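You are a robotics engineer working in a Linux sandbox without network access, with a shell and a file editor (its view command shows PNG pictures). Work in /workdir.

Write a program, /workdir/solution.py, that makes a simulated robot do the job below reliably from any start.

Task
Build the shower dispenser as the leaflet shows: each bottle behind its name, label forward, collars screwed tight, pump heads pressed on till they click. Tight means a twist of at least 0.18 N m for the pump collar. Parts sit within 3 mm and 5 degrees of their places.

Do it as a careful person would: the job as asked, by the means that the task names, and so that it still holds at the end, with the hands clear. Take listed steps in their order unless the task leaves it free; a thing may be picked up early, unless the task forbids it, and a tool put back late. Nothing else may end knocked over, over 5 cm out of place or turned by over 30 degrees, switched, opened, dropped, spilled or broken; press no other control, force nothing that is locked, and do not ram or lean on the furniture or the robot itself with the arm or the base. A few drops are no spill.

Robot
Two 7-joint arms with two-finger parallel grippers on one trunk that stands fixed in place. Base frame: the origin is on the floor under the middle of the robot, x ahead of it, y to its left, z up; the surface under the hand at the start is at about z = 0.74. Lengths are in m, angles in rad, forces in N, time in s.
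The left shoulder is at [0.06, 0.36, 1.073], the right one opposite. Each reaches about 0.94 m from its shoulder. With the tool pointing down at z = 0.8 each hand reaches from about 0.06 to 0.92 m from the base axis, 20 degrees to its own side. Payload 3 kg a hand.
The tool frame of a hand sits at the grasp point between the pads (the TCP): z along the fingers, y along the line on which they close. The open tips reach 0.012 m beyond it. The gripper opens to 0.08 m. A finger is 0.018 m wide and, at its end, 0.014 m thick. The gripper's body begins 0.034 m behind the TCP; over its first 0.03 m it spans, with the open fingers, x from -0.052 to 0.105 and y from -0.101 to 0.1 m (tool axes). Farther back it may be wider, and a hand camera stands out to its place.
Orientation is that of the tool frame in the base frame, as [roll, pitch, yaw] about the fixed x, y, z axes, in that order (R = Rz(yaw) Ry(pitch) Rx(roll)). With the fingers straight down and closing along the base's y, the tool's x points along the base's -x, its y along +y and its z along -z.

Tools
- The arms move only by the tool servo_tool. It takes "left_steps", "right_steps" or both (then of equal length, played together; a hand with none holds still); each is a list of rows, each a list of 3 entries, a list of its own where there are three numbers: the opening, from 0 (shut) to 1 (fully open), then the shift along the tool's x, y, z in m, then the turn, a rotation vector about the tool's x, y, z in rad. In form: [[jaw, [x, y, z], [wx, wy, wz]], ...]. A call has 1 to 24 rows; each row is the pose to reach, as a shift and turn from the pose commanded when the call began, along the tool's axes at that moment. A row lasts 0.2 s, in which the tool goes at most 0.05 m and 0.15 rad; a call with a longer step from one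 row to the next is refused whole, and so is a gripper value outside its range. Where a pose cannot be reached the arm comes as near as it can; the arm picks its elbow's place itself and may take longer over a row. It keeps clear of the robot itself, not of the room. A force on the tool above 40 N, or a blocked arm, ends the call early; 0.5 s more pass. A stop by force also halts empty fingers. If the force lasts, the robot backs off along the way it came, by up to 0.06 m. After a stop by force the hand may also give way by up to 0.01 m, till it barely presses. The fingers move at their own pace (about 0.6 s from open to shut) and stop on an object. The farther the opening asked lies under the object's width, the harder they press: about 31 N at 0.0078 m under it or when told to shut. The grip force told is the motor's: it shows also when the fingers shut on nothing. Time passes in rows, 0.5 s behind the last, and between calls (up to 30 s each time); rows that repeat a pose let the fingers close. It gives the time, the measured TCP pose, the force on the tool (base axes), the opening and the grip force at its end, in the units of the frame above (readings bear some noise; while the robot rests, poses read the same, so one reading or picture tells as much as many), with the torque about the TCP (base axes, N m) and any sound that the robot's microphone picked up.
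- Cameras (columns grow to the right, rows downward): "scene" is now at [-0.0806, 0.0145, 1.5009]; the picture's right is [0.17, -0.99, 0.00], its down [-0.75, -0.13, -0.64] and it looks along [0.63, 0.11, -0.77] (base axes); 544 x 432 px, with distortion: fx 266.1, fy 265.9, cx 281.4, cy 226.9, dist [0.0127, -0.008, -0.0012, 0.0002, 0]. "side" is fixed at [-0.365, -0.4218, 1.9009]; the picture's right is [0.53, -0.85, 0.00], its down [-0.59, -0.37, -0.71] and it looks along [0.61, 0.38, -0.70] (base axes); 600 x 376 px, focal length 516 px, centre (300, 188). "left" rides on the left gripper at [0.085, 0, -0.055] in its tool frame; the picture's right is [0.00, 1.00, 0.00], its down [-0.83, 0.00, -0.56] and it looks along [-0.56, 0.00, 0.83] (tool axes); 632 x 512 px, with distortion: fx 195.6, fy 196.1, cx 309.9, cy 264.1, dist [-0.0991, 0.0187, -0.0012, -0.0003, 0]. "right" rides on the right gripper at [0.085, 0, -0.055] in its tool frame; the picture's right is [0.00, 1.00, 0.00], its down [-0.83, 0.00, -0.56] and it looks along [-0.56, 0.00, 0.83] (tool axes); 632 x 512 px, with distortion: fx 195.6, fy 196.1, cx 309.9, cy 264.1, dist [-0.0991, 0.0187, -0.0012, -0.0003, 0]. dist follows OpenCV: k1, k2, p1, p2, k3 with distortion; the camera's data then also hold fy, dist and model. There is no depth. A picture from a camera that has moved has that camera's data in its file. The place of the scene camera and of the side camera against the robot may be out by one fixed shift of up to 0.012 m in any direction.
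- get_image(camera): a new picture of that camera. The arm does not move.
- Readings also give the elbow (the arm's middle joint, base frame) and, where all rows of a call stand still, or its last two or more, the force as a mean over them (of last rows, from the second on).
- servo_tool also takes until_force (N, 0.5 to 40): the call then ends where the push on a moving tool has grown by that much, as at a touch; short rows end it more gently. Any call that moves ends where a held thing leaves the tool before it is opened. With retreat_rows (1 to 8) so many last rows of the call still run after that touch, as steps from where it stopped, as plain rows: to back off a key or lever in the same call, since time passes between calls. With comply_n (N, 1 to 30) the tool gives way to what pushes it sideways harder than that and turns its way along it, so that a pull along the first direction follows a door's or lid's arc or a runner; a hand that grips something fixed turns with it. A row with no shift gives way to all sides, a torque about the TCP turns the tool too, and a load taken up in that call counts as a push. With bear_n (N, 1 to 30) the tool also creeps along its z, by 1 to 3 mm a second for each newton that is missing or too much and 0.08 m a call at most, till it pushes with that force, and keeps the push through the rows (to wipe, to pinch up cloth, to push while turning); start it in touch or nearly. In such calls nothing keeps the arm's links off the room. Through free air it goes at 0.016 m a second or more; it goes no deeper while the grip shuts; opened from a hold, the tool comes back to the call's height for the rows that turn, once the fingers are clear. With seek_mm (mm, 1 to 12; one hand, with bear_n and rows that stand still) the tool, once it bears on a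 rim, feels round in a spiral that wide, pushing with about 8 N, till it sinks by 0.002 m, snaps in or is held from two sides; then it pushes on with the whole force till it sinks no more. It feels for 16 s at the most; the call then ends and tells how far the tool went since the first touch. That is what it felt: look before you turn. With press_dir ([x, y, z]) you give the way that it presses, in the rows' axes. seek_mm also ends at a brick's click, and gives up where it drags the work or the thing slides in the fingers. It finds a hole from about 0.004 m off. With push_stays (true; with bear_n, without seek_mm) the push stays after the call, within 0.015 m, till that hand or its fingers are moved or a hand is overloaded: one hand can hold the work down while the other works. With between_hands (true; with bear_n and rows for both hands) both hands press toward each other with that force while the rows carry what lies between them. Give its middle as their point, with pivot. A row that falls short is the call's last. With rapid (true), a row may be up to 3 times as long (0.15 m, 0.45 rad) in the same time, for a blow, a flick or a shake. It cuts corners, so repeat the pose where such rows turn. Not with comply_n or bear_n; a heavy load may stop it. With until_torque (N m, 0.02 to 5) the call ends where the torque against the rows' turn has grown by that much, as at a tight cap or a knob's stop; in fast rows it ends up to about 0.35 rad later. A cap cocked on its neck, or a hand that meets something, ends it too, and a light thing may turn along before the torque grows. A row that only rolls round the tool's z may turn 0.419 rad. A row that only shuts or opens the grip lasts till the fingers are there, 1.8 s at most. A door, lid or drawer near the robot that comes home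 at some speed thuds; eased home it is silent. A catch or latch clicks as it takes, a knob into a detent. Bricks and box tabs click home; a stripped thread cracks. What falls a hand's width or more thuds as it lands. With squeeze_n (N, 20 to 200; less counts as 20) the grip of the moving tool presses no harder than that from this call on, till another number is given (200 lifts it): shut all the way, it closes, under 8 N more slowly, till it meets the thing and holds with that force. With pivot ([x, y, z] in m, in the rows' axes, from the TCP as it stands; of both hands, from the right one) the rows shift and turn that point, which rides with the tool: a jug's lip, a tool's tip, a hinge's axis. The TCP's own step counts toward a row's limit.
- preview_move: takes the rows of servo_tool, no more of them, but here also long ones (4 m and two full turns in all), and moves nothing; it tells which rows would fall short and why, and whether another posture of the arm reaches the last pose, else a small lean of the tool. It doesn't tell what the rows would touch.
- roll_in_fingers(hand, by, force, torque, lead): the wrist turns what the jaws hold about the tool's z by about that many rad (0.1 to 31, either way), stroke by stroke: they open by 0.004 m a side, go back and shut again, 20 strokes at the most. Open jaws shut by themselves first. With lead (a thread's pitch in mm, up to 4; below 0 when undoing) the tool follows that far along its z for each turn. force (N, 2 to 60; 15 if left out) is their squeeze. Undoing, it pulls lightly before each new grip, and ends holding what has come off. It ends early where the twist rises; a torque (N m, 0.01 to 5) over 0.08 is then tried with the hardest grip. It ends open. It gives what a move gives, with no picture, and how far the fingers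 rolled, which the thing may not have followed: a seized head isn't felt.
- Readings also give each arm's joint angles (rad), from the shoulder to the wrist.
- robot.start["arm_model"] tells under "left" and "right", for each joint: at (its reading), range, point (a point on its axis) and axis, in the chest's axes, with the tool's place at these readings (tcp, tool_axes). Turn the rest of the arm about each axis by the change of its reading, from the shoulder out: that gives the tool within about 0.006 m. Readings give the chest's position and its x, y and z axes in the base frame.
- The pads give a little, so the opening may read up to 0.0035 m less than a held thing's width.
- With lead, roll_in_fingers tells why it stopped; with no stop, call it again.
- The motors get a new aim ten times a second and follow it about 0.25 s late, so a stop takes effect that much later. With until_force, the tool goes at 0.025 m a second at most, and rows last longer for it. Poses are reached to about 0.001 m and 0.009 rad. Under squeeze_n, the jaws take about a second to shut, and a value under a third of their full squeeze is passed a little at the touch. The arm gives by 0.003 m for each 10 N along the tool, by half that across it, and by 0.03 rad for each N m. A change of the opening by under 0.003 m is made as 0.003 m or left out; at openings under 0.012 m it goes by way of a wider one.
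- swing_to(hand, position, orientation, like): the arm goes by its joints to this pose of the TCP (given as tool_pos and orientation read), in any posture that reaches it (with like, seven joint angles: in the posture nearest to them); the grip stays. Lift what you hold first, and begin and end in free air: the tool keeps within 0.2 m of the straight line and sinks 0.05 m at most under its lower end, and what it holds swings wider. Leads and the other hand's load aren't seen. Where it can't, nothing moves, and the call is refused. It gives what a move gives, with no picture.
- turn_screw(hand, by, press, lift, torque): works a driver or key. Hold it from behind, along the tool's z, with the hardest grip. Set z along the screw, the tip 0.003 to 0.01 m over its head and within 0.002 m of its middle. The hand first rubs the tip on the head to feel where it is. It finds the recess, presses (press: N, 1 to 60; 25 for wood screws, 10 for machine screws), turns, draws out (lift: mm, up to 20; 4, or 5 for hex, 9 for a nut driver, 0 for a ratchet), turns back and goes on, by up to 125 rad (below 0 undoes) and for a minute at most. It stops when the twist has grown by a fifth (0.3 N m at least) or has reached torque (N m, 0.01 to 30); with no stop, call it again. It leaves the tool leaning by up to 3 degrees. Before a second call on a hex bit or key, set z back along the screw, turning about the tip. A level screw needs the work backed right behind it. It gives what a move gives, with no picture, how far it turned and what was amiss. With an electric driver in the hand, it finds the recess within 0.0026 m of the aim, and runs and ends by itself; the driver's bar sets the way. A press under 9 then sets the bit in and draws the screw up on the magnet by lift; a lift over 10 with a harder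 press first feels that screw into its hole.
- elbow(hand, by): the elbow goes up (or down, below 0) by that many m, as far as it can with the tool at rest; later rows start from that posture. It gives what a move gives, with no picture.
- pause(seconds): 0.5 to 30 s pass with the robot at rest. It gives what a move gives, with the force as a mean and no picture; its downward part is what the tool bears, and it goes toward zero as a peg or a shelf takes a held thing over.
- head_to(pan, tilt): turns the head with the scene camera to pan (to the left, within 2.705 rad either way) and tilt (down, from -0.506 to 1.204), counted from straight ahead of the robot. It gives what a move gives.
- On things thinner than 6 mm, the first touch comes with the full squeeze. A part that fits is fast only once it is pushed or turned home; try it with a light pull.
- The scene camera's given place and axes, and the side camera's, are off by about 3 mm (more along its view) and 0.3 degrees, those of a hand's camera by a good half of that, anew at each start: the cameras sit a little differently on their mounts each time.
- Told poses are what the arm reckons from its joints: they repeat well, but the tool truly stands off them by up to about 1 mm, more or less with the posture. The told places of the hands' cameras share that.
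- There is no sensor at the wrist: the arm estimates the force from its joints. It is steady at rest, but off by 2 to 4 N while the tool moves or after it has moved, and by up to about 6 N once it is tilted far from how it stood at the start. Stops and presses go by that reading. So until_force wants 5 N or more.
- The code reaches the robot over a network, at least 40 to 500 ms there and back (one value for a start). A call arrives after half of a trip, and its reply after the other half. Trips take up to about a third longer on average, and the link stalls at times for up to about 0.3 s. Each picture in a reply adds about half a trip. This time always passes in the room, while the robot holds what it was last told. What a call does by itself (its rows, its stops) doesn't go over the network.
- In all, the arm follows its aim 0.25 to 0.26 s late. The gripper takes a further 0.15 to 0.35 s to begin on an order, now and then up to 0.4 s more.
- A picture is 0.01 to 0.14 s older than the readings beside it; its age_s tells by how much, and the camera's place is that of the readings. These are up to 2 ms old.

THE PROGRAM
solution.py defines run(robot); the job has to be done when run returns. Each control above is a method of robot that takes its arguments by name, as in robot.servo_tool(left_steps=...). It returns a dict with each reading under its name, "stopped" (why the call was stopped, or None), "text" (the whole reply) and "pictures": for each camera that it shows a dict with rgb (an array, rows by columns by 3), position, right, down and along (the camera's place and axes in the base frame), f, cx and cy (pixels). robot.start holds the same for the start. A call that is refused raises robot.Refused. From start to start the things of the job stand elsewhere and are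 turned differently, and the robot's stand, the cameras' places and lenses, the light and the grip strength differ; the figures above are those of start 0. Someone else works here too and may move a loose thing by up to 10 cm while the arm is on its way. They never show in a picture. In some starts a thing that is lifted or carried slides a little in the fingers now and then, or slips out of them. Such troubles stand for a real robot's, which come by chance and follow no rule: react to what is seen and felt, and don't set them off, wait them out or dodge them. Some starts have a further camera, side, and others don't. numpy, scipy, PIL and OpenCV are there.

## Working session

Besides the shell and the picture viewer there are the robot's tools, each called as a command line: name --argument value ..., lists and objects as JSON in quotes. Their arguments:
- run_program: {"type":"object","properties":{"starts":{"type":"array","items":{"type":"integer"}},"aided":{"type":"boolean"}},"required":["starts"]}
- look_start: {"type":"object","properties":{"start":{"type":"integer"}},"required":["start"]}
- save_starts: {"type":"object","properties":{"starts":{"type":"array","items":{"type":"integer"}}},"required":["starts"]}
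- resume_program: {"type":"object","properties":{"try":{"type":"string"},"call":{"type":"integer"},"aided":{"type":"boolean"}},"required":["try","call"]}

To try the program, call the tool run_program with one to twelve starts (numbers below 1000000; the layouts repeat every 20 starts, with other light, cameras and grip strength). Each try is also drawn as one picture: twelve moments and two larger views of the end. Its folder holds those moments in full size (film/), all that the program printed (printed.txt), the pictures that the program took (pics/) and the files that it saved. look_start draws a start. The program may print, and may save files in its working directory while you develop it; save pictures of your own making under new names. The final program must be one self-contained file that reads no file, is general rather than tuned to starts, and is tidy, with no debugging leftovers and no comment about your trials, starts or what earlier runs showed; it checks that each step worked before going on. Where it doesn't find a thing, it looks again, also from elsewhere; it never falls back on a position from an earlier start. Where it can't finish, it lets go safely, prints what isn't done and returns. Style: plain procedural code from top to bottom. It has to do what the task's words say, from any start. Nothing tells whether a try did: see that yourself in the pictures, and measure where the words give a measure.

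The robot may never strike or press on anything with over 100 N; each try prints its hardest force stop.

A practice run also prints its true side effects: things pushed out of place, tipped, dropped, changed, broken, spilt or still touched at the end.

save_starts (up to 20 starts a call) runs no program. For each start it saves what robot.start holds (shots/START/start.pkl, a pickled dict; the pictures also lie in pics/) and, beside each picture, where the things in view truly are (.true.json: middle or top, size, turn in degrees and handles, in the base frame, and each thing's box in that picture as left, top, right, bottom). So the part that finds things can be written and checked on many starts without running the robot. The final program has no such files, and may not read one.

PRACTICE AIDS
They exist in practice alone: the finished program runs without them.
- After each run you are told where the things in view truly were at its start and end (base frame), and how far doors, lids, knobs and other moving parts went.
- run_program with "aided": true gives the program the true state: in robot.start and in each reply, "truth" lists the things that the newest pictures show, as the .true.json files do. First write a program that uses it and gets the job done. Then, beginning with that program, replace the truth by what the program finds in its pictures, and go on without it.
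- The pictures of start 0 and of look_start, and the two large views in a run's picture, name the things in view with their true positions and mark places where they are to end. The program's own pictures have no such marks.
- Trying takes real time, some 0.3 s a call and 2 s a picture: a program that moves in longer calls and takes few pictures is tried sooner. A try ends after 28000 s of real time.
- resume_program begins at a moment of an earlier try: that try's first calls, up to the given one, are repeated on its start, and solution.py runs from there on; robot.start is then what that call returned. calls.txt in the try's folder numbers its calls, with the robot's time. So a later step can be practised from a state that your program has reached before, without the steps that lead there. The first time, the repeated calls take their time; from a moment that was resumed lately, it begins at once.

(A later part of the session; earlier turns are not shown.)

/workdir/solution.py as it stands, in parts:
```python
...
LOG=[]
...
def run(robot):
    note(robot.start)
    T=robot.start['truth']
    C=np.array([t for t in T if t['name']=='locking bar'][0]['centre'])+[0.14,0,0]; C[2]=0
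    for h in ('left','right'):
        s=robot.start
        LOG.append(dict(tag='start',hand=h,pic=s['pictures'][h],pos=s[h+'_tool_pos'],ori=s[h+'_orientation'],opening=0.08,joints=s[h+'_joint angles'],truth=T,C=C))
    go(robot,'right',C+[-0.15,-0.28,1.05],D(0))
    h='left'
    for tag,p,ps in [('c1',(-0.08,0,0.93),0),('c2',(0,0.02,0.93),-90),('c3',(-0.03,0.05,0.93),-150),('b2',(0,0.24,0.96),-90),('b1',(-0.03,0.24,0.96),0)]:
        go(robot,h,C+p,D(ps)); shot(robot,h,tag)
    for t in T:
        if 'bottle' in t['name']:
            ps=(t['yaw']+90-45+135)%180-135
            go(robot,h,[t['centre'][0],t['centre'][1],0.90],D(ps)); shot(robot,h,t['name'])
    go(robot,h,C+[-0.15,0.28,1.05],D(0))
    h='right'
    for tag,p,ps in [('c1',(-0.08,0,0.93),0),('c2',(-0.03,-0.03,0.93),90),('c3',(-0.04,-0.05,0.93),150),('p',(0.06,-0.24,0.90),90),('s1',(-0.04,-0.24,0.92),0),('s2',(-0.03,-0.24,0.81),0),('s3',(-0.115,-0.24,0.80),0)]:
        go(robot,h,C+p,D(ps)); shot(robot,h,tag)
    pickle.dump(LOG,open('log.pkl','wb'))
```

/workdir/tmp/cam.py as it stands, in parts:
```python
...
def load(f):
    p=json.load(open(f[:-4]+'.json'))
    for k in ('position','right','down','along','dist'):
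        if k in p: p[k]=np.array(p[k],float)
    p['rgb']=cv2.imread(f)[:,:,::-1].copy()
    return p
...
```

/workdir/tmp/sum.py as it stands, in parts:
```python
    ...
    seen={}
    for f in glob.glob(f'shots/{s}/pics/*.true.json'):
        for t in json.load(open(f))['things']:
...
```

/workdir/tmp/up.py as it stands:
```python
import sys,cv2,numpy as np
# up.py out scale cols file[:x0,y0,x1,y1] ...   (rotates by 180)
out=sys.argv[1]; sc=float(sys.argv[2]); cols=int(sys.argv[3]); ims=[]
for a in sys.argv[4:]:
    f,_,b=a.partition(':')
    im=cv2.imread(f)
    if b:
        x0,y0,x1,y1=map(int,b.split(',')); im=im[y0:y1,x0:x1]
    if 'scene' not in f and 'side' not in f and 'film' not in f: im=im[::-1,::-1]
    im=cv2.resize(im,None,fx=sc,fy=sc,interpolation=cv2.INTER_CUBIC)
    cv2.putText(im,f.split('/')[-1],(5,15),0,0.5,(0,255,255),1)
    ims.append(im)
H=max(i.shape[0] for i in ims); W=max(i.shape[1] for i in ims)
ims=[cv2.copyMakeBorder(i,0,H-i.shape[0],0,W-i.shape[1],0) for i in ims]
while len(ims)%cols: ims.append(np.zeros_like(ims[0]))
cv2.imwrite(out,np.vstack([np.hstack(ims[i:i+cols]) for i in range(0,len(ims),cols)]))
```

```bash
cd /workdir; cat runs/009_start0/solution.py | sed -n '48,200p'; grep -v "^ *truth" runs/009_start0/printed.txt | cut -c1-260 | head -30; tail -5 runs/010_start0/printed.txt | cut -c1-300
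```

```text
def run(robot):
    note(robot.start)
    h='right'
    grip(robot,h,0.6)
    p,R=pose(h)
    go(robot,h,p+[0,0,0.07])
    go(robot,h,[0.4445,-0.141,0.95],D(0))
    go(robot,h,[0.4445,-0.141,0.80],D(0),jaw=0.5)
    look(robot,h)
    go(robot,h,[0.4445,-0.141,0.766],D(0),until_force=8,tol=1)
    look(robot,h)
    grip(robot,h,0)
    r=go(robot,h,[0.4445,-0.141,0.95],D(0)); brief(h,r,'lift')
    look(robot,h,'head')
    go(robot,h,[0.56,0.1,0.95],D(0))
    r=go(robot,h,[0.56,0.1,0.922],D(0),tol=1); brief(h,r,'above')
    look(robot,h,'head,dispenser pump')
    r=go(robot,h,[0.56,0.1,0.89],D(0),until_force=6); brief(h,r,'down')
    look(robot,h,'head,dispenser pump')
    z=S[h+'cmd'][0][2]
    for k in range(12):
        r=go(robot,h,[0.56,0.1,z-0.001*(k+1)],D(0)); brief(h,r,'push')
        if k%3==2: look(robot,h,'head,dispenser pump')
        if r[h+'_contact_force'][2]>28: break
    grip(robot,h,0.5)
    go(robot,h,[0.56,0.1,0.95],D(0))
    look(robot,h,'head,dispenser pump')
grip t 253.7 [0.5602, 0.0994, 0.8807] [3.14, 0.002, -1.613] F [-1.6, -1.4, 1.0] T [0.22, -0.3, -0.1] open 0.048 0.1 {}
    err mm [ 0.4 -0.7  0.1] mrad [ 1.5942  1.9987 -1.5942]
grip t 263.4 [0.4448, -0.1417, 0.7662] [3.14, -0.002, 3.14] F [-0.8, -1.0, -1.9] T [-0.01, -0.05, -0.11] open 0.0204 31.1 {}
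lift t 265.1 [0.4441, -0.1411, 0.9501] [3.14, -0.002, 3.14] F [-1.3, -0.2, 0.1] T [-0.07, -0.17, -0.01] open 0.0204 30.6 {}
    err mm [ 0.1 -0.3  0.2] mrad [ 1.5927 -0.0013 -1.5927]
above t 268.4 [0.5601, 0.0997, 0.9222] [3.14, 0.0, 3.14] F [1.7, -1.7, -0.9] T [0.26, 0.29, -0.04] open 0.0204 31.0 {}
STOP stopped in row 1 (right hand): the force on the tool changed by as much as was asked; the 
down t 270.1 [0.5601, 0.1, 0.9144] [3.14, -0.002, 3.14] F [-1.9, -0.3, -2.6] T [0.06, -0.31, -0.02] open 0.0204 30.8 {'stopped in row 1 (right hand)': "the force on the tool changed by as much as was asked; the commanded pose now lies on the row's line, as far
push t 271.1 [0.5603, 0.1001, 0.9145] [3.138, 0.0, 3.14] F [-0.8, -0.2, -1.0] T [0.08, -0.21, -0.06] open 0.0204 30.6 {}
push t 272.0 [0.5603, 0.1001, 0.9144] [3.138, 0.0, 3.14] F [-1.2, -0.5, 1.9] T [0.07, -0.2, -0.07] open 0.0204 31.5 {}
push t 272.9 [0.5603, 0.1001, 0.9144] [3.138, 0.0, 3.14] F [-1.4, -0.8, 4.3] T [0.04, -0.19, -0.07] open 0.0204 31.9 {}
push t 274.0 [0.5604, 0.1002, 0.9144] [3.138, 0.0, 3.14] F [-1.7, -1.1, 5.9] T [0.06, -0.19, -0.08] open 0.0204 31.0 {}
push t 274.9 [0.5605, 0.1004, 0.9144] [3.138, 0.002, 3.14] F [-2.1, -1.7, 7.8] T [0.04, -0.18, -0.08] open 0.0204 31.4 {}
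push t 275.8 [0.5602, 0.1004, 0.9143] [3.138, 0.002, 3.14] F [-0.8, -2.3, 9.2] T [0.11, -0.1, -0.08] open 0.0204 30.9 {}
push t 276.9 [0.5606, 0.1006, 0.9141] [3.138, 0.002, 3.14] F [-2.4, -2.3, 9.9] T [0.05, -0.14, -0.04] open 0.0204 31.3 {}
push t 277.8 [0.5603, 0.1002, 0.914] [3.136, 0.003, 3.14] F [-2.6, -1.3, 9.6] T [0.08, -0.19, -0.03] open 0.0204 30.5 {}
push t 278.7 [0.5602, 0.1005, 0.9137] [3.136, 0.003, 3.14] F [-2.4, -2.3, 11.8] T [0.0, -0.2, 0.02] open 0.0204 31.0 {}
push t 279.8 [0.5608, 0.1002, 0.9134] [3.136, 0.003, 3.14] F [-3.5, -2.6, 13.4] T [0.0, -0.09, 0.05] open 0.0204 30.6 {}
push t 280.7 [0.5606, 0.1005, 0.9133] [3.136, 0.003, 3.14] F [-2.5, -3.1, 13.8] T [-0.06, -0.02, 0.04] open 0.0204 31.1 {}
push t 281.6 [0.5606, 0.1003, 0.9129] [3.135, 0.005, 3.14] F [-2.5, -3.7, 14.4] T [0.12, -0.04, 0.09] open 0.0204 30.5 {}
grip t 284.1 [0.5604, 0.1002, 0.913] [3.136, 0.004, 3.14] F [-0.2, -1.1, -1.0] T [0.08, 0.0, 0.08] open 0.0402 0.0 {}
   truth dispenser pump [0.56, 0.1, 0.851] -95.0 0 [0.799, 0.903]
   truth dispenser pump [0.559, 0.031, 0.851] -90.0 0 [0.799, 0.903]
   truth pump head [0.436, -0.075, 0.761] -90.0 0 [0.752, 0.77]
   truth pump head [0.552, 0.1, 0.904] -90.0 0 [0.895, 0.913]
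   truth pump head [0.467, -0.184, 0.761] 123.0 0 [0.752, 0.77]
```

```bash
cd /workdir; ls runs/005_start0/pics runs/007_start0/pics runs/010_start0/pics | grep png | tr '\n' ' '; python - <<'E'
import pickle
s=pickle.load(open('shots/0/start.pkl','rb'))
print({k:(v if k!='rgb' else v.shape) for k,v in s['pictures']['left'].items()})
E
```

```text
115_right.png 120_right.png 124_right.png 129_right.png 131_right.png 136_right.png 140_right.png 144_right.png 146_right.png 151_right.png 155_right.png 159_right.png 165_right.png 167_right.png 169_right.png 160_right.png 167_right.png 171_right.png 173_right.png 176_right.png 212_right.png 216_right.png 220_right.png 224_right.png 229_right.png 232_right.png {'position': array([0.5109, 0.289 , 1.1382]), 'right': array([1.4e-03, 1.0e+00, 7.0e-04]), 'down': array([ 0.8266, -0.0015,  0.5628]), 'along': array([ 5.628e-01, -3.000e-04, -8.266e-01]), 'f': 195.6, 'cx': 309.9, 'cy': 264.1, 'fy': 196.1, 'dist': array([-0.0991,  0.0187, -0.0012, -0.0003,  0.    ]), 'model': 'radial', 'age_s': 0.028, 'rgb': (512, 632, 3)}
```

```bash
mkdir -p /workdir/src; cd /workdir; cat > src/aided1.py <<'E'
import numpy as np, cv2, pickle, time
from scipy.spatial.transform import Rotation
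np.set_printoptions(precision=4,suppress=True,linewidth=200)
DEG=np.pi/180
HANDS=('left','right'); SIDE={'left':1,'right':-1}
DOWN=np.diag([-1.,1.,-1.,1.])
S={}; LOG=[]
class Trouble(Exception): pass
def shift(x=0,y=0,z=0):
    T=np.eye(4); T[:3,3]=x,y,z; return T
def spin(x=0,y=0,z=0):
    T=np.eye(4); T[:3,:3]=Rotation.from_rotvec([x,y,z]).as_matrix(); return T
inv=np.linalg.inv
def apply(T,P): return P@T[:3,:3].T+T[:3,3]
def wrap(a): return (a+np.pi)%(2*np.pi)-np.pi
def yaw_of(T): return np.arctan2(T[1,0],T[0,0])
def hand_pose(p,yaw,tilt=0): return shift(*p)@spin(z=yaw)@spin(y=tilt)@DOWN
def shoulder(h): return np.array([0.06,0.36*SIDE[h],1.073])
def mid_yaw(h,p):
    d=p-shoulder(h); return np.arctan2(d[1],d[0])-SIDE[h]*45*DEG
def split(h,T):
    z=T[:3,2]; ax=np.cross([0,0,-1.],z); s=np.linalg.norm(ax)
    lean=ax*np.arctan2(s,-z[2])/max(s,1e-12)
    yaw=yaw_of(spin(*-lean)@T@DOWN); m=mid_yaw(h,T[:3,3]); yaw=m+wrap(yaw-m)
    return np.r_[T[:3,3],yaw,(spin(z=-yaw)[:3,:3]@lean)[:2]]
def join(v): return shift(*v[:3])@spin(z=v[3])@spin(v[4],v[5])@DOWN
def stretch(h,T):
    z=T[:3,2]; d=T[:3,3]-0.207*z-shoulder(h); a=d@z
    return np.hypot(np.sqrt(d@d-a*a)-0.088,a)
def reading(h,k): return S['r'][h+'_'+k]
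def measured(h):
    T=shift(*reading(h,'tool_pos')); T[:3,:3]=Rotation.from_euler('xyz',reading(h,'orientation')).as_matrix(); return T
def say(*a): print('%.0f'%S['r']['time'],*a,file=S['f']); S['f'].flush()
def servo(h,poses,jaw=None,**kw):
    if jaw is not None: S['jaw'][h]=jaw
    A=inv(S['aim'][h]); rows=[]
    for T in poses:
        D=A@T; rows.append([float(S['jaw'][h]/0.08),D[:3,3].tolist(),Rotation.from_matrix(D[:3,:3]).as_rotvec().tolist()])
    r=S['r']=S['robot'].servo_tool(**{h+'_steps':rows},**kw)
    LOG.append(dict(call=h,kw=kw,goal=poses[-1],r={k:v for k,v in r.items() if k not in('truth','pictures')}))
    S['aim'][h]=poses[-1]
    extra={k:v for k,v in r.items() if k not in ('stopped','text','time','truth','pictures','stops so far') and not k.startswith(('left','right','chest','head ','stopped'))}
    if extra: say('   extra',extra)
    if r['stopped']:
        if 'as much as was asked' not in r['stopped'] or 'first' not in S: say('   STOP',r['stopped']); S['first']=1
        M=measured(h)
        full=[inv(A)]+list(poses); best=None
        for a,b in zip(full,full[1:]):
            va,vb=split(h,a),split(h,b); d=(vb-va)*[1,1,1,.05,.05,.05]; e=(split(h,M)-va)*[1,1,1,.05,.05,.05]
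            f=np.clip(e@d/max(d@d,1e-12),0,1); c=np.linalg.norm(e-f*d)
            if best is None or c<best[0]: best=(c,join(va+f*(vb-va)))
        S['aim'][h]=best[1]
    return r['stopped']
def move(h,T,jaw=None,step=0.04,**kw):
    a,b=split(h,S['aim'][h]),split(h,T); d=b-a
    roll=0.4 if np.abs(d[[0,1,2,4,5]]).max()<1e-6 else 0.14
    n=int(max(np.linalg.norm(d[:3])/step,(abs(d[3])+np.hypot(*d[4:]))/roll))+1
    path=[join(a+d*(i+1)/n) for i in range(n)]
    for i in range(0,n,24):
        st=servo(h,path[i:i+24],jaw,**kw)
        if st: return st
def free(h,T,jaw=None,**kw):
    st=move(h,T,jaw,**kw)
    if st: raise Trouble(st)
def travel(h,T,z,jaw=None):
    A=S['aim'][h]; z=max(z,T[2,3])
    if A[2,3]<z-0.002: free(h,shift(z=z-A[2,3])@A)
    free(h,shift(z=z-T[2,3])@T,jaw)
    if T[2,3]<z: free(h,T)
def grip(h,w,**kw): return servo(h,[S['aim'][h]],w,**kw)
def look(h,tag):
    r=S['robot'].get_image(camera=h); S['truth']=r['truth']
    p=dict(r['pictures'][h]); p['png']=cv2.imencode('.png',p.pop('rgb'))[1]
    LOG.append(dict(tag=tag,hand=h,pic=p,T=measured(h),aim=S['aim'][h],opening=reading(h,'opening'),truth=r['truth'],time=S['r']['time']))
def block(x0,x1,y0,y1,z0,z1,s):
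    g=np.stack(np.meshgrid(*[np.linspace(a,b,int((b-a)/s)+2) for a,b in((x0,x1),(y0,y1),(z0,z1))],indexing='ij'),-1)
    m=np.ones(g.shape[:3],bool); m[1:-1,1:-1,:-1]=False
    return g[m]
BODY=np.vstack([block(-.024,.024,-.104,.104,-.07,-.034,.01),block(-.053,-.03,-.017,.017,-.086,-.044,.012),block(.06,.113,-.015,.015,-.087,-.05,.01)])
def hand_points(w):
    P=[BODY]
    for z in np.linspace(0.012,-0.034,10):
        f=block(-.01,.01,w/2,w/2+0.014+0.012*(0.012-z)/0.046,z,z,.005)
        P+=[f,f*[1,-1,1]]
    return np.vstack(P)
KIND={'bottle':dict(w=0.026,open=0.05,tip=0.097,hang=0.0,prisms=[(0,.019,.023,0,.0945),(0,0,0,.013,.116)]),
 'bar':dict(w=0.04,open=0.064,tip=-0.005,prisms=[(0,.02,.118,0,.008)]),
 'pump':dict(w=0.011,open=0.035,tip=0.079,prisms=[(0,0,0,.0125,.078),(0,0,0,.006,.104)]),
 'collar':dict(w=0.033,open=0.05,tip=0.002,prisms=[(0,0,0,.017,.014)]),
 'head':dict(w=0.0204,open=0.037,tip=0.002,prisms=[(0,0,0,.0103,.018),(-.014,.011,0,.003,.017)])}
def prisms(skip=None):
    K=S['kit']; out=[(K,0,.031,.118,0,.028),(K@shift(0,.105),0,0,0,.004,.131),(K@shift(0,-.105),0,0,0,.004,.131),(K@shift(.06,-.24),0,.02,.085,0,.08),(K@shift(.42,0),0,.2,.6,0,.3)]
    for t in S['things']:
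        if t is not skip: out+=[(t['T'],)+p for p in KIND[t['kind']]['prisms']]
    return out
def gap(P,obs):
    g=0.03; c=P.mean(0)
    for T,x,a,b,r,top in obs:
        if T[2,3]+top<P[:,2].min()-g or np.hypot(*(T[:2,3]-c[:2]))>0.17+a+b: continue
        Q=(P-T[:3,3])@T[:3,:3]
        d=np.hypot(np.maximum(np.abs(Q[:,0]-x)-a,0),np.maximum(np.abs(Q[:,1])-b,0))-r
        g=min(g,np.maximum(d,Q[:,2]-top).min())
    return g
def grasp(kind,yaw,tilt):
    z=KIND[kind]['tip']+0.007*np.cos(tilt)+0.009*abs(np.sin(tilt))
    return hand_pose((0,0,z),yaw,tilt)@shift(z=-0.005)
def pose_cost(h,T,w,obs,lift):
    s=max(stretch(h,T),stretch(h,shift(z=lift)@T)); off=abs(split(h,T)[3]-mid_yaw(h,T[:3,3]))
    if s>0.707 or off>138*DEG: return np.inf
    g=gap(apply(T,hand_points(w)),obs)
    if g<0.002: return np.inf
    return max(0,s-0.69)*150+max(0,off-110*DEG)*4+max(0,0.012-g)*400+0.2*off
def carry_z(t): return S['kit'][2,3]+{'bottle':.146,'bar':.146,'pump':.156,'collar':.178,'head':.178}[t['kind']]
def plan(t,goal):
    k=t['kind']; obs=prisms(t); best=(np.inf,)
    yaws={'bar':[90,-90],'head':[0,180,20,-20,160,200]}.get(k,range(0,360,10))
    for h in HANDS:
        for tilt in (0,-10,10,-20,20,-30,30):
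            if abs(tilt)/10>best[0]: break
            G=[grasp(k,y*DEG,tilt*DEG) for y in yaws]
            a=np.array([pose_cost(h,t['T']@g,KIND[k]['open'],obs,carry_z(t)-t['T'][2,3]) for g in G])
            if not np.isfinite(a).any(): continue
            b=np.array([pose_cost(h,goal@g,KIND[k]['w']+0.012,obs,carry_z(t)-goal[2,3]) for g in G])
            if k=='head': a[2:]+=1.5
            for i in range(len(G)):
                for j in (range(len(G)) if k in('pump','collar') else [i]):
                    c=a[i]+b[j]+abs(tilt)/10+0.3*abs(wrap(yaw_of(t['T']@G[i])-yaw_of(goal@G[j])))
                    if c<best[0]: best=(c,h,G[i],G[j],tilt,yaws[i],yaws[j])
    if len(best)==1: raise Trouble('no plan')
    return best
NAME={'bottle':'bottle','bar':'locking bar','pump':'dispenser pump','collar':'pump collar','head':'pump head'}
def truth_T(e,kind):
    T=shift(e['centre'][0],e['centre'][1],e['foot_top_z'][0])@spin(z=(e['yaw']+90)*DEG)
    return T@shift(0.0085) if kind=='head' else T
def truth_of(t,near):
    c=[e for e in S['truth'] if e['name']==t['name']]
    c=[e for e in c if all(o is t or o['name']!=t['name'] or np.linalg.norm(truth_T(e,t['kind'])[:3,3]-o['T'][:3,3])>0.012 for o in S['things'])]
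    return min(c,key=lambda e:np.linalg.norm(truth_T(e,t['kind'])[:3,3]-near[:3,3])) if c else None
def brief(e): return e and (e['centre'],e['yaw'],e['tilt'],e['foot_top_z'])
def park(h):
    travel(h,S['kit']@hand_pose((-0.15,0.28*SIDE[h],0.3),0),1.0)
def use(h):
    if S.get('busy') not in(None,h): park(S['busy'])
    S['busy']=h
def inhand(t,h,G,tag):
    look(h,tag); E=measured(h)@inv(G); e=truth_of(t,E)
    if e is None: say(tag,'not in view'); return
    T=truth_T(e,t['kind']); d=E[:3,:3].T@(T[:3,3]-E[:3,3]); dy=wrap(yaw_of(T)-yaw_of(E))/DEG
    bad=np.abs(d).max()>0.0017 or e['tilt']>1 or (t['kind'] in('bottle','bar','head') and abs(dy)>2)
    say('SLID' if bad else 'ok',tag,'d',d*1000,'yaw %.0f'%dy,'tilt',e['tilt'],'open',reading(h,'opening'))
def transfer(t,goal):
    k=t['kind']; K=KIND[k]
    for attempt in range(4):
        t0=time.process_time(); c,h,G,G2,*info=plan(t,goal); say('PLAN',t['name'],h,'%.1f'%c,info,'cpu %.1f'%(time.process_time()-t0))
        use(h)
        P=t['T']@G
        travel(h,shift(z=0.05)@P,0.945,K['open'])
        look(h,k+' hover'); e=truth_of(t,t['T'])
        if e is None:
            free(h,shift(z=0.15)@P); look(h,k+' search'); e=truth_of(t,t['T'])
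        T=truth_T(e,k)
        if e['tilt']>3: raise Trouble('lying %s'%(e,))
        if np.linalg.norm(T[:3,3]-t['T'][:3,3])>0.004:
            say('MOVED',t['name'],t['T'][:3,3],brief(e)); t['T']=T; continue
        if move(h,P,until_force=8): say('TOUCH on the way to grasp')
        look(h,k+' around'); e=truth_of(t,t['T'])
        if e is None or np.linalg.norm(truth_T(e,k)[:3,3]-t['T'][:3,3])>0.004:
            say('MOVED late',t['name'],brief(e)); free(h,shift(z=0.1)@P); look(h,k+' search'); t['T']=truth_T(truth_of(t,t['T']),k); continue
        grip(h,0); say('grip',reading(h,'opening'),reading(h,'grip_force'))
        try:
            free(h,shift(z=carry_z(t)-t['T'][2,3])@P)
            inhand(t,h,G,k+' lifted')
            Q=goal@G2
            free(h,shift(z=carry_z(t)-goal[2,3])@Q)
            inhand(t,h,G,k+' above')
            d={'bottle':.03,'bar':.036,'pump':.084,'collar':.035,'head':.016}[k]
            free(h,shift(z=d)@Q)
            inhand(t,h,G,k+' near'); say('   err',(measured(h)-S['aim'][h])[:3,3]*1000)
        except Trouble as x:
            say('LOST',t['name'],reading(h,'tool_pos'),reading(h,'opening'),x)
            S['robot'].pause(seconds=1); look(h,k+' lost'); say('   now',brief(truth_of(t,measured(h))))
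            grip(h,K['open']); travel(h,S['kit']@hand_pose((-0.1,0.1*SIDE[h],0.22),0),0.97); look(h,k+' search'); e=truth_of(t,measured(h)); say('   now',brief(e))
            if e is None or e['tilt']>3: raise Trouble('lying')
            t['T']=truth_T(e,k); continue
        st=move(h,shift(z=-0.006)@Q,until_force=8)
        say('down',bool(st),'dz %.1f'%((measured(h)-Q)[2,3]*1000),reading(h,'contact_force'))
        if k=='head':
            move(h,shift(z=-0.016)@Q,step=0.002,until_force=20)
            say('pressed',S['r'].get('heard'),'dz %.1f'%((measured(h)-Q)[2,3]*1000),reading(h,'contact_force'))
        look(h,k+' set')
        grip(h,K['w']+0.012)
        free(h,shift(z=0.05)@S['aim'][h]); look(h,k+' left'); e=truth_of(t,goal); say('   at',brief(e),'goal',goal[:3,3])
        t['T']=goal
        return
    raise Trouble('attempts')
def screw(t):
    obs=prisms(t); best=None
    for h in HANDS:
        m=mid_yaw(h,t['T'][:3,3]); ys=m+np.arange(-120,121,5)*DEG
        ok=[np.isfinite(pose_cost(h,hand_pose(t['T'][:3,3]+[0,0,0.014],y),0.042,obs,0.05)) and gap(apply(hand_pose(t['T'][:3,3]+[0,0,0.014],y),hand_points(0.042)),obs)>0.0035 for y in ys]
        i=0
        while i<len(ys):
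            j=i
            while j<len(ys) and ok[j]: j+=1
            if j>i:
                sc=ys[j-1]-ys[i]+(0.5 if h==S['busy'] else 0)-max(0,stretch(h,hand_pose(t['T'][:3,3],0))-0.69)*100
                if best is None or sc>best[0]: best=(sc,h,ys[i],ys[j-1])
            i=j+1
    _,h,lo,hi=best; say('SCREW',h,lo/DEG,hi/DEG); use(h)
    p=t['T'][:3,3]+[0,0,0.022]
    travel(h,hand_pose(p+[0,0,0.04],hi),0.945,0.046); look(h,'screw hover')
    if move(h,hand_pose(p,hi),until_force=8): say('TOUCH before screw')
    total=0
    while total<1200*DEG:
        grip(h,0); t0=reading(h,'wrist_torque')[2]
        n=int((hi-lo)/0.14)+1; drop=lambda a:[0,0,-min(a/(2*np.pi)*0.003,0.008)]
        st=servo(h,[hand_pose(p+drop(total+(hi-lo)*(i+1)/n),hi-(hi-lo)*(i+1)/n) for i in range(n)],until_torque=0.25)
        total+=hi-split(h,measured(h))[3]
        say('  stroke',bool(st),'%.0f'%(total/DEG),'tz',t0,reading(h,'wrist_torque')[2],reading(h,'contact_force'),reading(h,'opening'),reading(h,'grip_force'))
        if st and total>600*DEG:
            for i in range(5):
                move(h,S['aim'][h]@spin(z=2*DEG)); say('     more %.1f'%(split(h,measured(h))[3]/DEG),reading(h,'wrist_torque')[2])
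            grip(h,0.042); say('     open',reading(h,'wrist_torque')[2]); break
        grip(h,0.042)
        free(h,hand_pose(S['aim'][h][:3,3],hi))
    free(h,shift(z=0.05)@S['aim'][h]); look(h,'screwed'); say('   at',brief(truth_of(t,t['T'])))
def job(robot):
    T=robot.start['truth']; S['truth']=T
    C=[t for t in T if t['name']=='locking bar'][0]['centre']; K=S['kit']=shift(C[0]+0.14,C[1],0.752)
    park('right'); S['busy']='left'
    free('left',K@hand_pose((-0.08,0,0.2),0)); look('left','survey')
    S['things']=[dict(kind=k,name=e['name'],T=truth_T(e,k)) for k,n in NAME.items() for e in S['truth'] if n in e['name']]
    say('things',len(S['things']))
    for y,n in((-.068,'gel'),(0,'cond'),(.068,'sham')):
        transfer([t for t in S['things'] if n in t['name']][0],K@shift(0,y,.007))
    transfer([t for t in S['things'] if t['kind']=='bar'][0],K@shift(0,0,.102))
    for k,z in(('pump',.047),('collar',.114),('head',.143)):
        ts=sorted([t for t in S['things'] if t['kind']==k],key=lambda t:-t['T'][1,3])
        for t,y in zip(ts,(.068,0,-.068)):
            transfer(t,K@shift(0,y,z))
            if k=='collar': screw(t)
    park(S['busy'])
def run(robot):
    S.update(robot=robot,r=robot.start,jaw=dict(left=0.08,right=0.08),f=open('log.txt','w'))
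    S['aim']={h:measured(h) for h in HANDS}
    try: job(robot); print('done')
    except Exception as x:
        import traceback; traceback.print_exc(file=S['f']); print('failed',str(x)[:80]); S['f'].flush()
    pickle.dump(LOG,open('log.pkl','wb'))
E
cp src/aided1.py solution.py
cat > tmp/t1.py <<'E'
import sys; sys.path.insert(0,'src')
from aided1 import *
import json,glob
for s in range(20):
    th={}
    for f in glob.glob(f'shots/{s}/pics/*.true.json'):
        for e in json.load(open(f))['things']: th[(e['name'],tuple(e['centre']))]=e
    T=list(th.values())
    C=[t for t in T if t['name']=='locking bar'][0]['centre']; K=S['kit']=shift(C[0]+0.14,C[1],0.752)
    S['things']=[dict(kind=k,name=e['name'],T=truth_T(e,k)) for k,n in NAME.items() for e in T if n in e['name']]
    out=[]; t0=time.time()
    def tr(t,g):
        try:
            c,h,G,G2,*i=plan(t,g); out.append('%s%s %.1f %s'%(t['kind'][:2],h[0],c,tuple(i)))
        except Trouble: out.append(t['kind']+' NONE')
        t['T']=g
    for y,n in((-.068,'gel'),(0,'cond'),(.068,'sham')): tr([t for t in S['things'] if n in t['name']][0],K@shift(0,y,.007))
    tr([t for t in S['things'] if t['kind']=='bar'][0],K@shift(0,0,.102))
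    for k,z in(('pump',.047),('collar',.114),('head',.143)):
        ts=sorted([t for t in S['things'] if t['kind']==k],key=lambda t:-t['T'][1,3])
        for t,y in zip(ts,(.068,0,-.068)): tr(t,K@shift(0,y,z))
    print(s,K[:2,3],'%.0fs'%(time.time()-t0),' '.join(out).replace(', ',','))
E
timeout 550 python tmp/t1.py
```

```text
0 [0.56 0.1 ] 6s bol 1.4 (0,230,230) bol 0.1 (0,300,300) bol 0.2 (0,310,310) bar 2.0 (0,90,90) pul 7.3 (0,290,290) pul 7.2 (0,280,280) pur 7.3 (0,70,70) cor 5.4 (0,20,40) cor 5.3 (0,20,20) cor 2.7 (0,30,40) hel 1.2 (0,0,0) hel 3.2 (0,-20,-20) hel 1.9 (0,0,0)
1 [0.61 0.15] 6s bol 0.1 (0,300,300) bol 0.1 (0,310,310) bol 0.1 (0,310,310) bar 2.0 (0,90,90) pul 7.3 (0,290,290) pul 7.3 (0,280,280) pur 7.3 (0,70,70) col 5.6 (0,20,320) col 5.3 (0,340,340) cor 2.6 (0,40,40) hel 1.2 (0,0,0) hel 1.2 (0,0,0) her 1.2 (0,0,0)
2 [0.76 0.05] 3s bol 1.8 (-10,300,300) bol 1.0 (-10,300,300) bol 0.0 (0,300,300) bal 2.1 (0,-90,-90) pur 10.7 (-30,70,70) pur 9.5 (-20,70,70) pur 8.4 (-10,70,70) collar NONE cor 3.9 (-10,10,30) cor 3.3 (0,20,50) hel 1.2 (0,0,0) her 3.0 (-10,0,0) her 1.9 (0,0,0)
3 [0.71 0.  ] 3s bol 1.1 (-10,290,290) bol 0.1 (0,290,290) bol 0.1 (0,290,290) bal 2.1 (0,-90,-90) pur 8.4 (-10,70,70) pur 7.3 (0,60,60) pur 7.3 (0,50,50) cor 6.0 (0,20,40) cor 5.2 (0,20,20) cor 2.5 (0,40,40) hel 1.2 (0,0,0) her 1.1 (0,0,0) her 1.1 (0,0,0)
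4 [0.76 0.  ] 3s bol 2.1 (-20,290,290) bol 1.0 (-10,290,290) bol 0.8 (0,300,300) bal 3.1 (-10,-90,-90) pur 9.5 (-20,70,70) pur 8.4 (-10,70,70) pur 7.3 (0,50,50) cor 6.9 (-20,30,50) cor 6.2 (-10,340,340) cor 2.5 (0,40,40) hel 2.3 (-10,0,0) her 2.2 (-10,0,0) her 1.1 (0,0,0)
5 [0.61 0.05] 5s bol 1.0 (0,230,230) bol 1.5 (0,220,220) bol 0.1 (0,300,300) bar 2.0 (0,90,90) pur 7.3 (0,70,70) pur 7.3 (0,70,70) pur 7.3 (0,60,60) cor 7.0 (-10,350,40) col 5.2 (0,340,340) cor 4.4 (-10,80,40) her 1.2 (0,0,0) her 1.2 (0,0,0) her 1.1 (0,0,0)
6 [0.61 0.05] 6s bol 2.7 (0,50,50) bol 0.1 (0,300,300) bol 1.5 (0,310,310) bar 2.0 (0,90,90) pur 7.3 (0,70,70) pur 7.3 (0,70,70) pur 7.3 (0,60,60) cor 5.3 (0,20,40) col 2.8 (0,340,340) cor 3.7 (-10,220,40) her 1.2 (0,0,0) her 1.2 (0,0,0) hel 1.4 (0,0,0)
7 [0.66 0.  ] 4s bol 1.1 (0,230,230) bol 0.1 (0,290,290) bol 0.1 (0,300,300) bal 2.1 (0,-90,-90) pur 7.3 (0,70,70) pur 7.3 (0,60,60) pur 7.3 (0,60,60) cor 5.3 (0,20,40) cor 5.2 (0,20,20) cor 2.5 (0,40,40) her 1.2 (0,0,0) her 1.1 (0,0,0) her 1.6 (0,0,0)
8 [0.66 0.  ] 4s bol 0.9 (0,300,300) bol 0.1 (0,290,290) bol 0.1 (0,300,300) bal 2.1 (0,-90,-90) pur 7.3 (0,70,70) pur 7.3 (0,60,60) pur 7.3 (0,60,60) cor 5.3 (0,20,40) cor 5.2 (0,20,20) cor 2.5 (0,40,40) her 1.9 (0,180,180) her 1.1 (0,0,0) her 1.1 (0,0,0)
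9 [ 0.56 -0.05] 5s bol 0.4 (0,280,280) bor 0.0 (0,80,80) bor 0.0 (0,90,90) bal 2.0 (0,-90,-90) pur 7.3 (0,60,60) pur 7.3 (0,60,60) pur 7.3 (0,50,50) cor 3.9 (-10,20,40) col 6.3 (-20,220,310) cor 2.5 (0,40,40) her 1.6 (0,0,0) hel 1.5 (0,0,0) her 1.1 (0,0,0)
10 [0.66 0.15] 5s bol 0.1 (0,300,300) bol 1.4 (0,220,220) bol 0.1 (0,310,310) bal 2.2 (0,-90,-90) pul 7.5 (0,290,290) pur 8.4 (-10,80,80) pur 7.3 (0,70,70) col 5.6 (0,20,320) col 2.8 (0,340,340) cor 2.6 (0,80,50) hel 1.2 (0,0,0) hel 3.1 (0,0,0) her 1.2 (0,0,0)
11 [0.66 0.1 ] 5s bol 0.6 (0,290,290) bol 0.3 (0,300,300) bol 0.1 (0,290,290) bar 2.0 (0,90,90) pul 8.4 (-10,290,290) pur 7.3 (0,70,70) pur 7.3 (0,60,60) col 5.6 (0,20,320) cor 5.3 (0,20,20) cor 2.6 (0,40,40) hel 1.2 (0,0,0) her 1.2 (0,0,0) her 1.2 (0,0,0)
12 [0.61 0.05] 5s bol 0.1 (0,310,310) bol 0.1 (0,300,300) bol 0.1 (0,300,300) bar 2.0 (0,90,90) pur 7.3 (0,70,70) pur 7.3 (0,70,70) pur 7.3 (0,60,60) cor 6.7 (0,20,40) col 4.2 (-10,60,350) cor 2.6 (0,40,40) her 5.9 (0,20,20) hel 1.3 (0,0,0) her 1.1 (0,0,0)
13 [0.71 0.05] 4s bol 1.1 (0,310,310) bol 0.1 (0,300,300) bol 0.1 (0,300,300) bar 2.1 (0,90,90) pur 9.1 (-10,50,40) pur 7.8 (0,60,60) pur 7.3 (0,60,60) cor 6.6 (-10,20,40) cor 2.7 (0,20,20) cor 3.3 (0,20,50) hel 3.2 (0,20,20) her 1.2 (0,0,0) her 1.1 (0,0,0)
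14 [0.61 0.05] 4s bol 0.1 (0,310,310) bol 0.1 (0,300,300) bol 1.9 (0,50,50) bar 2.0 (0,90,90) pur 7.3 (0,70,70) pur 7.3 (0,70,70) pur 7.3 (0,60,60) collar NONE cor 2.8 (0,20,20) cor 2.5 (0,130,50) hel 2.6 (0,-20,-20) hel 2.1 (0,0,0) her 1.1 (0,0,0)
15 [0.66 0.05] 4s bol 0.1 (0,300,300) bol 0.1 (0,290,290) bol 0.1 (0,300,300) bar 2.0 (0,90,90) pur 7.6 (0,80,80) pur 7.3 (0,70,70) pur 7.3 (0,60,60) cor 7.9 (-20,290,50) cor 5.2 (0,20,20) cor 2.6 (0,40,40) her 1.2 (0,0,0) her 1.2 (0,0,0) her 1.1 (0,0,0)
16 [0.71 0.1 ] 3s bol 0.6 (0,290,290) bol 0.1 (0,300,300) bol 0.1 (0,300,300) bal 2.1 (0,-90,-90) pur 9.6 (-20,50,50) pur 8.4 (-10,70,70) pur 7.3 (0,60,60) collar NONE col 6.0 (-10,340,340) cor 2.6 (0,40,40) hel 2.2 (0,180,180) hel 1.2 (0,0,0) her 1.1 (0,0,0)
17 [0.61 0.  ] 4s bol 0.1 (0,300,300) bol 0.1 (0,290,290) bol 0.1 (0,290,290) bal 2.1 (0,-90,-90) pur 7.3 (0,70,70) pur 7.3 (0,60,60) pur 7.3 (0,60,60) collar NONE cor 5.2 (0,20,20) cor 2.6 (0,40,40) her 1.7 (0,0,0) her 1.7 (0,0,0) her 1.1 (0,0,0)
18 [ 0.61 -0.05] 4s bol 0.9 (0,290,290) bol 0.1 (0,280,280) bor 0.0 (0,80,80) bal 2.0 (0,-90,-90) pur 7.3 (0,60,60) pur 7.3 (0,60,60) pur 7.3 (0,60,60) cor 5.3 (0,20,40) cor 2.7 (0,20,20) cor 2.5 (0,160,60) her 1.2 (0,0,0) her 1.1 (0,0,0) her 1.8 (0,180,180)
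19 [0.61 0.15] 5s bol 1.0 (0,230,230) bol 0.1 (0,310,310) bol 0.1 (0,310,310) bar 2.0 (0,90,90) pul 7.3 (0,290,290) pul 7.3 (0,280,280) pur 7.3 (0,70,70) collar NONE col 5.3 (0,340,340) cor 2.6 (0,40,40) hel 1.2 (0,0,0) hel 1.2 (0,0,0) her 1.2 (0,0,0)
```

```bash
cd /workdir; python tmp/up.py tmp/a.png 1.4 2 shots/0/pics/000_side.png shots/11/pics/000_side.png shots/1/pics/000_scene.png shots/10/pics/000_scene.png; ls shots/0/pics
```

```text
000_left.json
000_left.png
000_left.true.json
000_right.json
000_right.png
000_right.true.json
000_scene.json
000_scene.png
000_scene.true.json
000_side.json
000_side.png
000_side.true.json
```

View /workdir/tmp/a.png

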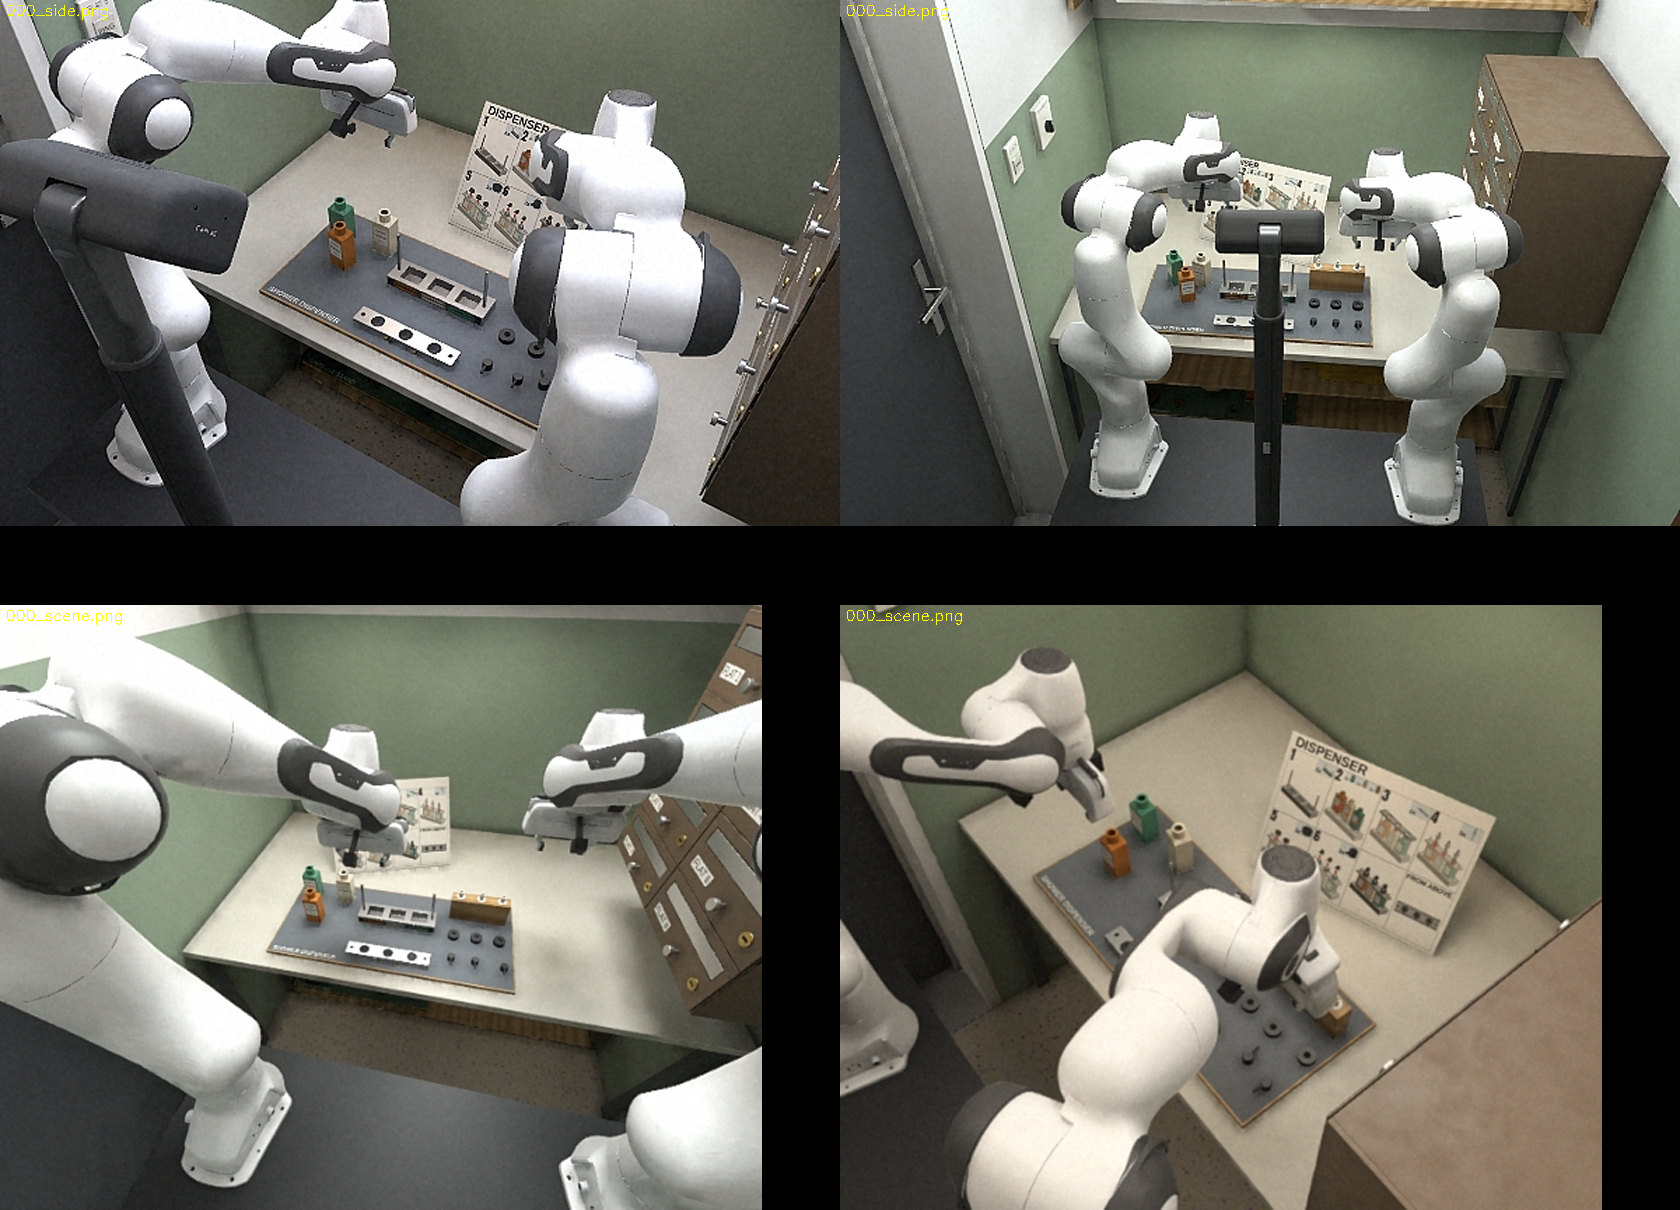

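```bash
cd /workdir; python - <<'E'
s=open('src/aided1.py').read()
s=s.replace("""BODY=np.vstack([block(-.024,.024,-.104,.104,-.07,-.034,.01),""","""BODY=np.vstack([block(-.024,.024,-.104,.104,-.1,-.034,.01),block(-.033,.033,-.035,.035,-.115,-.08,.012),block(-.045,.045,-.045,.045,-.2,-.115,.02),""")
s=s.replace("g=min(g,np.maximum(d,Q[:,2]-top).min())","g=min(g,np.maximum(d,3*(Q[:,2]-top)).min())")
s=s.replace("""    for h in HANDS:
        for tilt in (0,-10,10,-20,20,-30,30):""","""    for h in HANDS:
        if (inv(S['kit'])@t['T'])[1,3]*SIDE[h]<-0.1: continue
        for tilt in (0,-10,10,-20,20,-30,30,40,-40):""")
s=s.replace("""    if len(best)==1: raise Trouble('no plan')
    return best""","""    return best""")
s=s.replace("""        use(h)
        P=t['T']@G""","""        use(h)
        P=t['T']@G""")
s=s.replace("""        for t,y in zip(ts,(.068,0,-.068)):
            transfer(t,K@shift(0,y,z))""","""        for y in (.068,0,-.068):
            t=min(ts,key=lambda t:plan(t,K@shift(0,y,z))[0]); ts=[o for o in ts if o is not t]
            transfer(t,K@shift(0,y,z))""")
open('src/aided1.py','w').write(s)
s=open('tmp/t1.py').read()
s=s.replace("except Trouble","except ValueError").replace("for t,y in zip(ts,(.068,0,-.068)): tr(t,K@shift(0,y,z))","""for y in (.068,0,-.068):
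            t=min(ts,key=lambda t:plan(t,K@shift(0,y,z))[0]); ts=[o for o in ts if o is not t]; tr(t,K@shift(0,y,z))""")
s=s.replace("range(20)","(0,2,4,5,9,13,14,15,16,17,19)")
open('tmp/t1.py','w').write(s)
E
timeout 550 python tmp/t1.py
```

```text
0 [0.56 0.1 ] 7s bol 1.4 (0,230,230) bol 0.1 (0,300,300) bol 0.2 (0,310,310) bar 2.0 (0,90,90) pur 2.5 (0,80,80) pur 2.5 (0,70,70) pur 2.5 (0,70,70) cor 1.3 (0,40,40) cor 3.3 (0,0,0) cor 2.5 (-10,20,50) her 1.3 (0,0,0) her 3.3 (0,160,160) her 1.9 (0,180,180)
2 [0.76 0.05] 6s bol 1.8 (-10,300,300) bol 1.0 (-10,300,300) bol 0.0 (0,300,300) bal 2.1 (0,-90,-90) pur 6.7 (-30,70,70) pur 5.2 (-10,30,30) pur 3.9 (-10,70,70) cor 4.0 (-20,20,50) cor 6.0 (-10,330,30) cor 2.4 (-10,20,50) her 4.2 (-30,0,0) her 3.0 (-10,0,0) her 2.0 (0,0,0)
4 [0.76 0.  ] 7s bol 2.1 (-20,290,290) bol 1.0 (-10,290,290) bol 0.8 (0,300,300) bal 3.1 (-10,-90,-90) pur 5.3 (-20,70,70) pur 3.9 (-10,70,70) pur 2.5 (0,50,50) cor 3.1 (-20,50,50) cor 4.0 (-20,30,50) cor 2.4 (-10,20,50) her 3.2 (-20,0,0) her 2.2 (-10,0,0) her 1.1 (0,0,0)
5 [0.61 0.05] 6s bol 1.0 (0,230,230) bol 1.5 (0,180,180) bol 0.1 (0,300,300) bar 2.0 (0,90,90) pur 2.5 (0,70,70) pur 2.5 (0,80,80) pur 2.5 (0,60,60) cor 4.0 (0,340,40) cor 2.9 (-10,80,0) cor 5.6 (-10,350,50) her 1.2 (0,0,0) her 1.2 (0,0,0) her 1.2 (0,0,0)
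9 [ 0.56 -0.05] 6s bol 0.4 (0,280,280) bol 0.1 (0,280,280) bol 0.1 (0,290,290) bal 2.0 (0,-90,-90) pur 2.5 (0,70,70) pur 2.5 (0,60,60) pur 2.5 (0,60,60) cor 2.4 (-10,20,50) cor 3.4 (0,50,50) cor 1.3 (0,280,40) her 1.1 (0,0,0) her 1.6 (0,0,0) her 1.7 (0,180,180)
13 [0.71 0.05] 6s bol 1.1 (0,310,310) bol 0.1 (0,300,300) bol 0.1 (0,300,300) bar 2.1 (0,90,90) pur 4.5 (-10,40,40) pur 3.0 (0,70,70) pur 2.4 (0,60,60) cor 2.1 (-10,20,50) cor 3.3 (0,0,0) cor 2.4 (-10,20,50) her 2.7 (-10,0,0) her 1.2 (0,0,0) her 1.8 (0,180,180)
14 [0.61 0.05] 5s bol 0.1 (0,310,310) bol 0.1 (0,300,300) bol 1.9 (0,50,50) bar 2.0 (0,90,90) pur 2.5 (0,70,70) pur 2.5 (0,80,80) pur 2.5 (0,60,60) cor 1.1 (0,130,50) cor 8.6 (30,150,120) cor 1.9 (0,200,40) her 1.2 (0,0,0) her 2.3 (0,0,0) her 2.1 (0,180,180)
15 [0.66 0.05] 6s bol 0.1 (0,300,300) bol 0.1 (0,290,290) bol 0.1 (0,300,300) bar 2.0 (0,90,90) pur 2.8 (0,70,70) pur 2.5 (0,60,60) pur 2.5 (0,60,60) cor 1.2 (0,40,40) cor 2.7 (0,20,20) cor 6.3 (-20,290,50) her 1.2 (0,0,0) her 1.2 (0,0,0) her 1.2 (0,0,0)
16 [0.71 0.1 ] 5s bol 0.6 (0,290,290) bol 0.1 (0,300,300) bol 0.1 (0,300,300) bal 2.1 (0,-90,-90) pur 5.4 (-20,50,50) pur 3.9 (-10,70,70) pur 2.4 (0,70,70) cor 3.1 (-20,50,50) cor 2.4 (-10,20,20) collar NONE her 4.2 (-30,0,0) her 2.2 (-10,0,0) her 1.5 (0,0,0)
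17 [0.61 0.  ] 5s bol 0.1 (0,300,300) bol 0.1 (0,290,290) bol 0.1 (0,290,290) bal 2.1 (0,-90,-90) pur 2.5 (0,70,70) pur 2.5 (0,60,60) pur 2.5 (0,60,60) cor 1.2 (0,40,40) cor 3.6 (0,340,340) cor 1.3 (0,20,40) her 1.2 (0,0,0) her 1.7 (0,0,0) her 1.1 (0,0,0)
19 [0.61 0.15] 5s bol 1.0 (0,230,230) bol 0.1 (0,310,310) bol 0.1 (0,310,310) bar 2.0 (0,90,90) pur 3.9 (-10,70,70) pur 2.5 (0,80,80) pur 2.5 (0,70,70) cor 2.2 (-10,50,50) collar NONE cor 1.4 (0,20,40) her 2.3 (-10,0,0) her 1.2 (0,0,0) her 1.3 (0,0,0)
```

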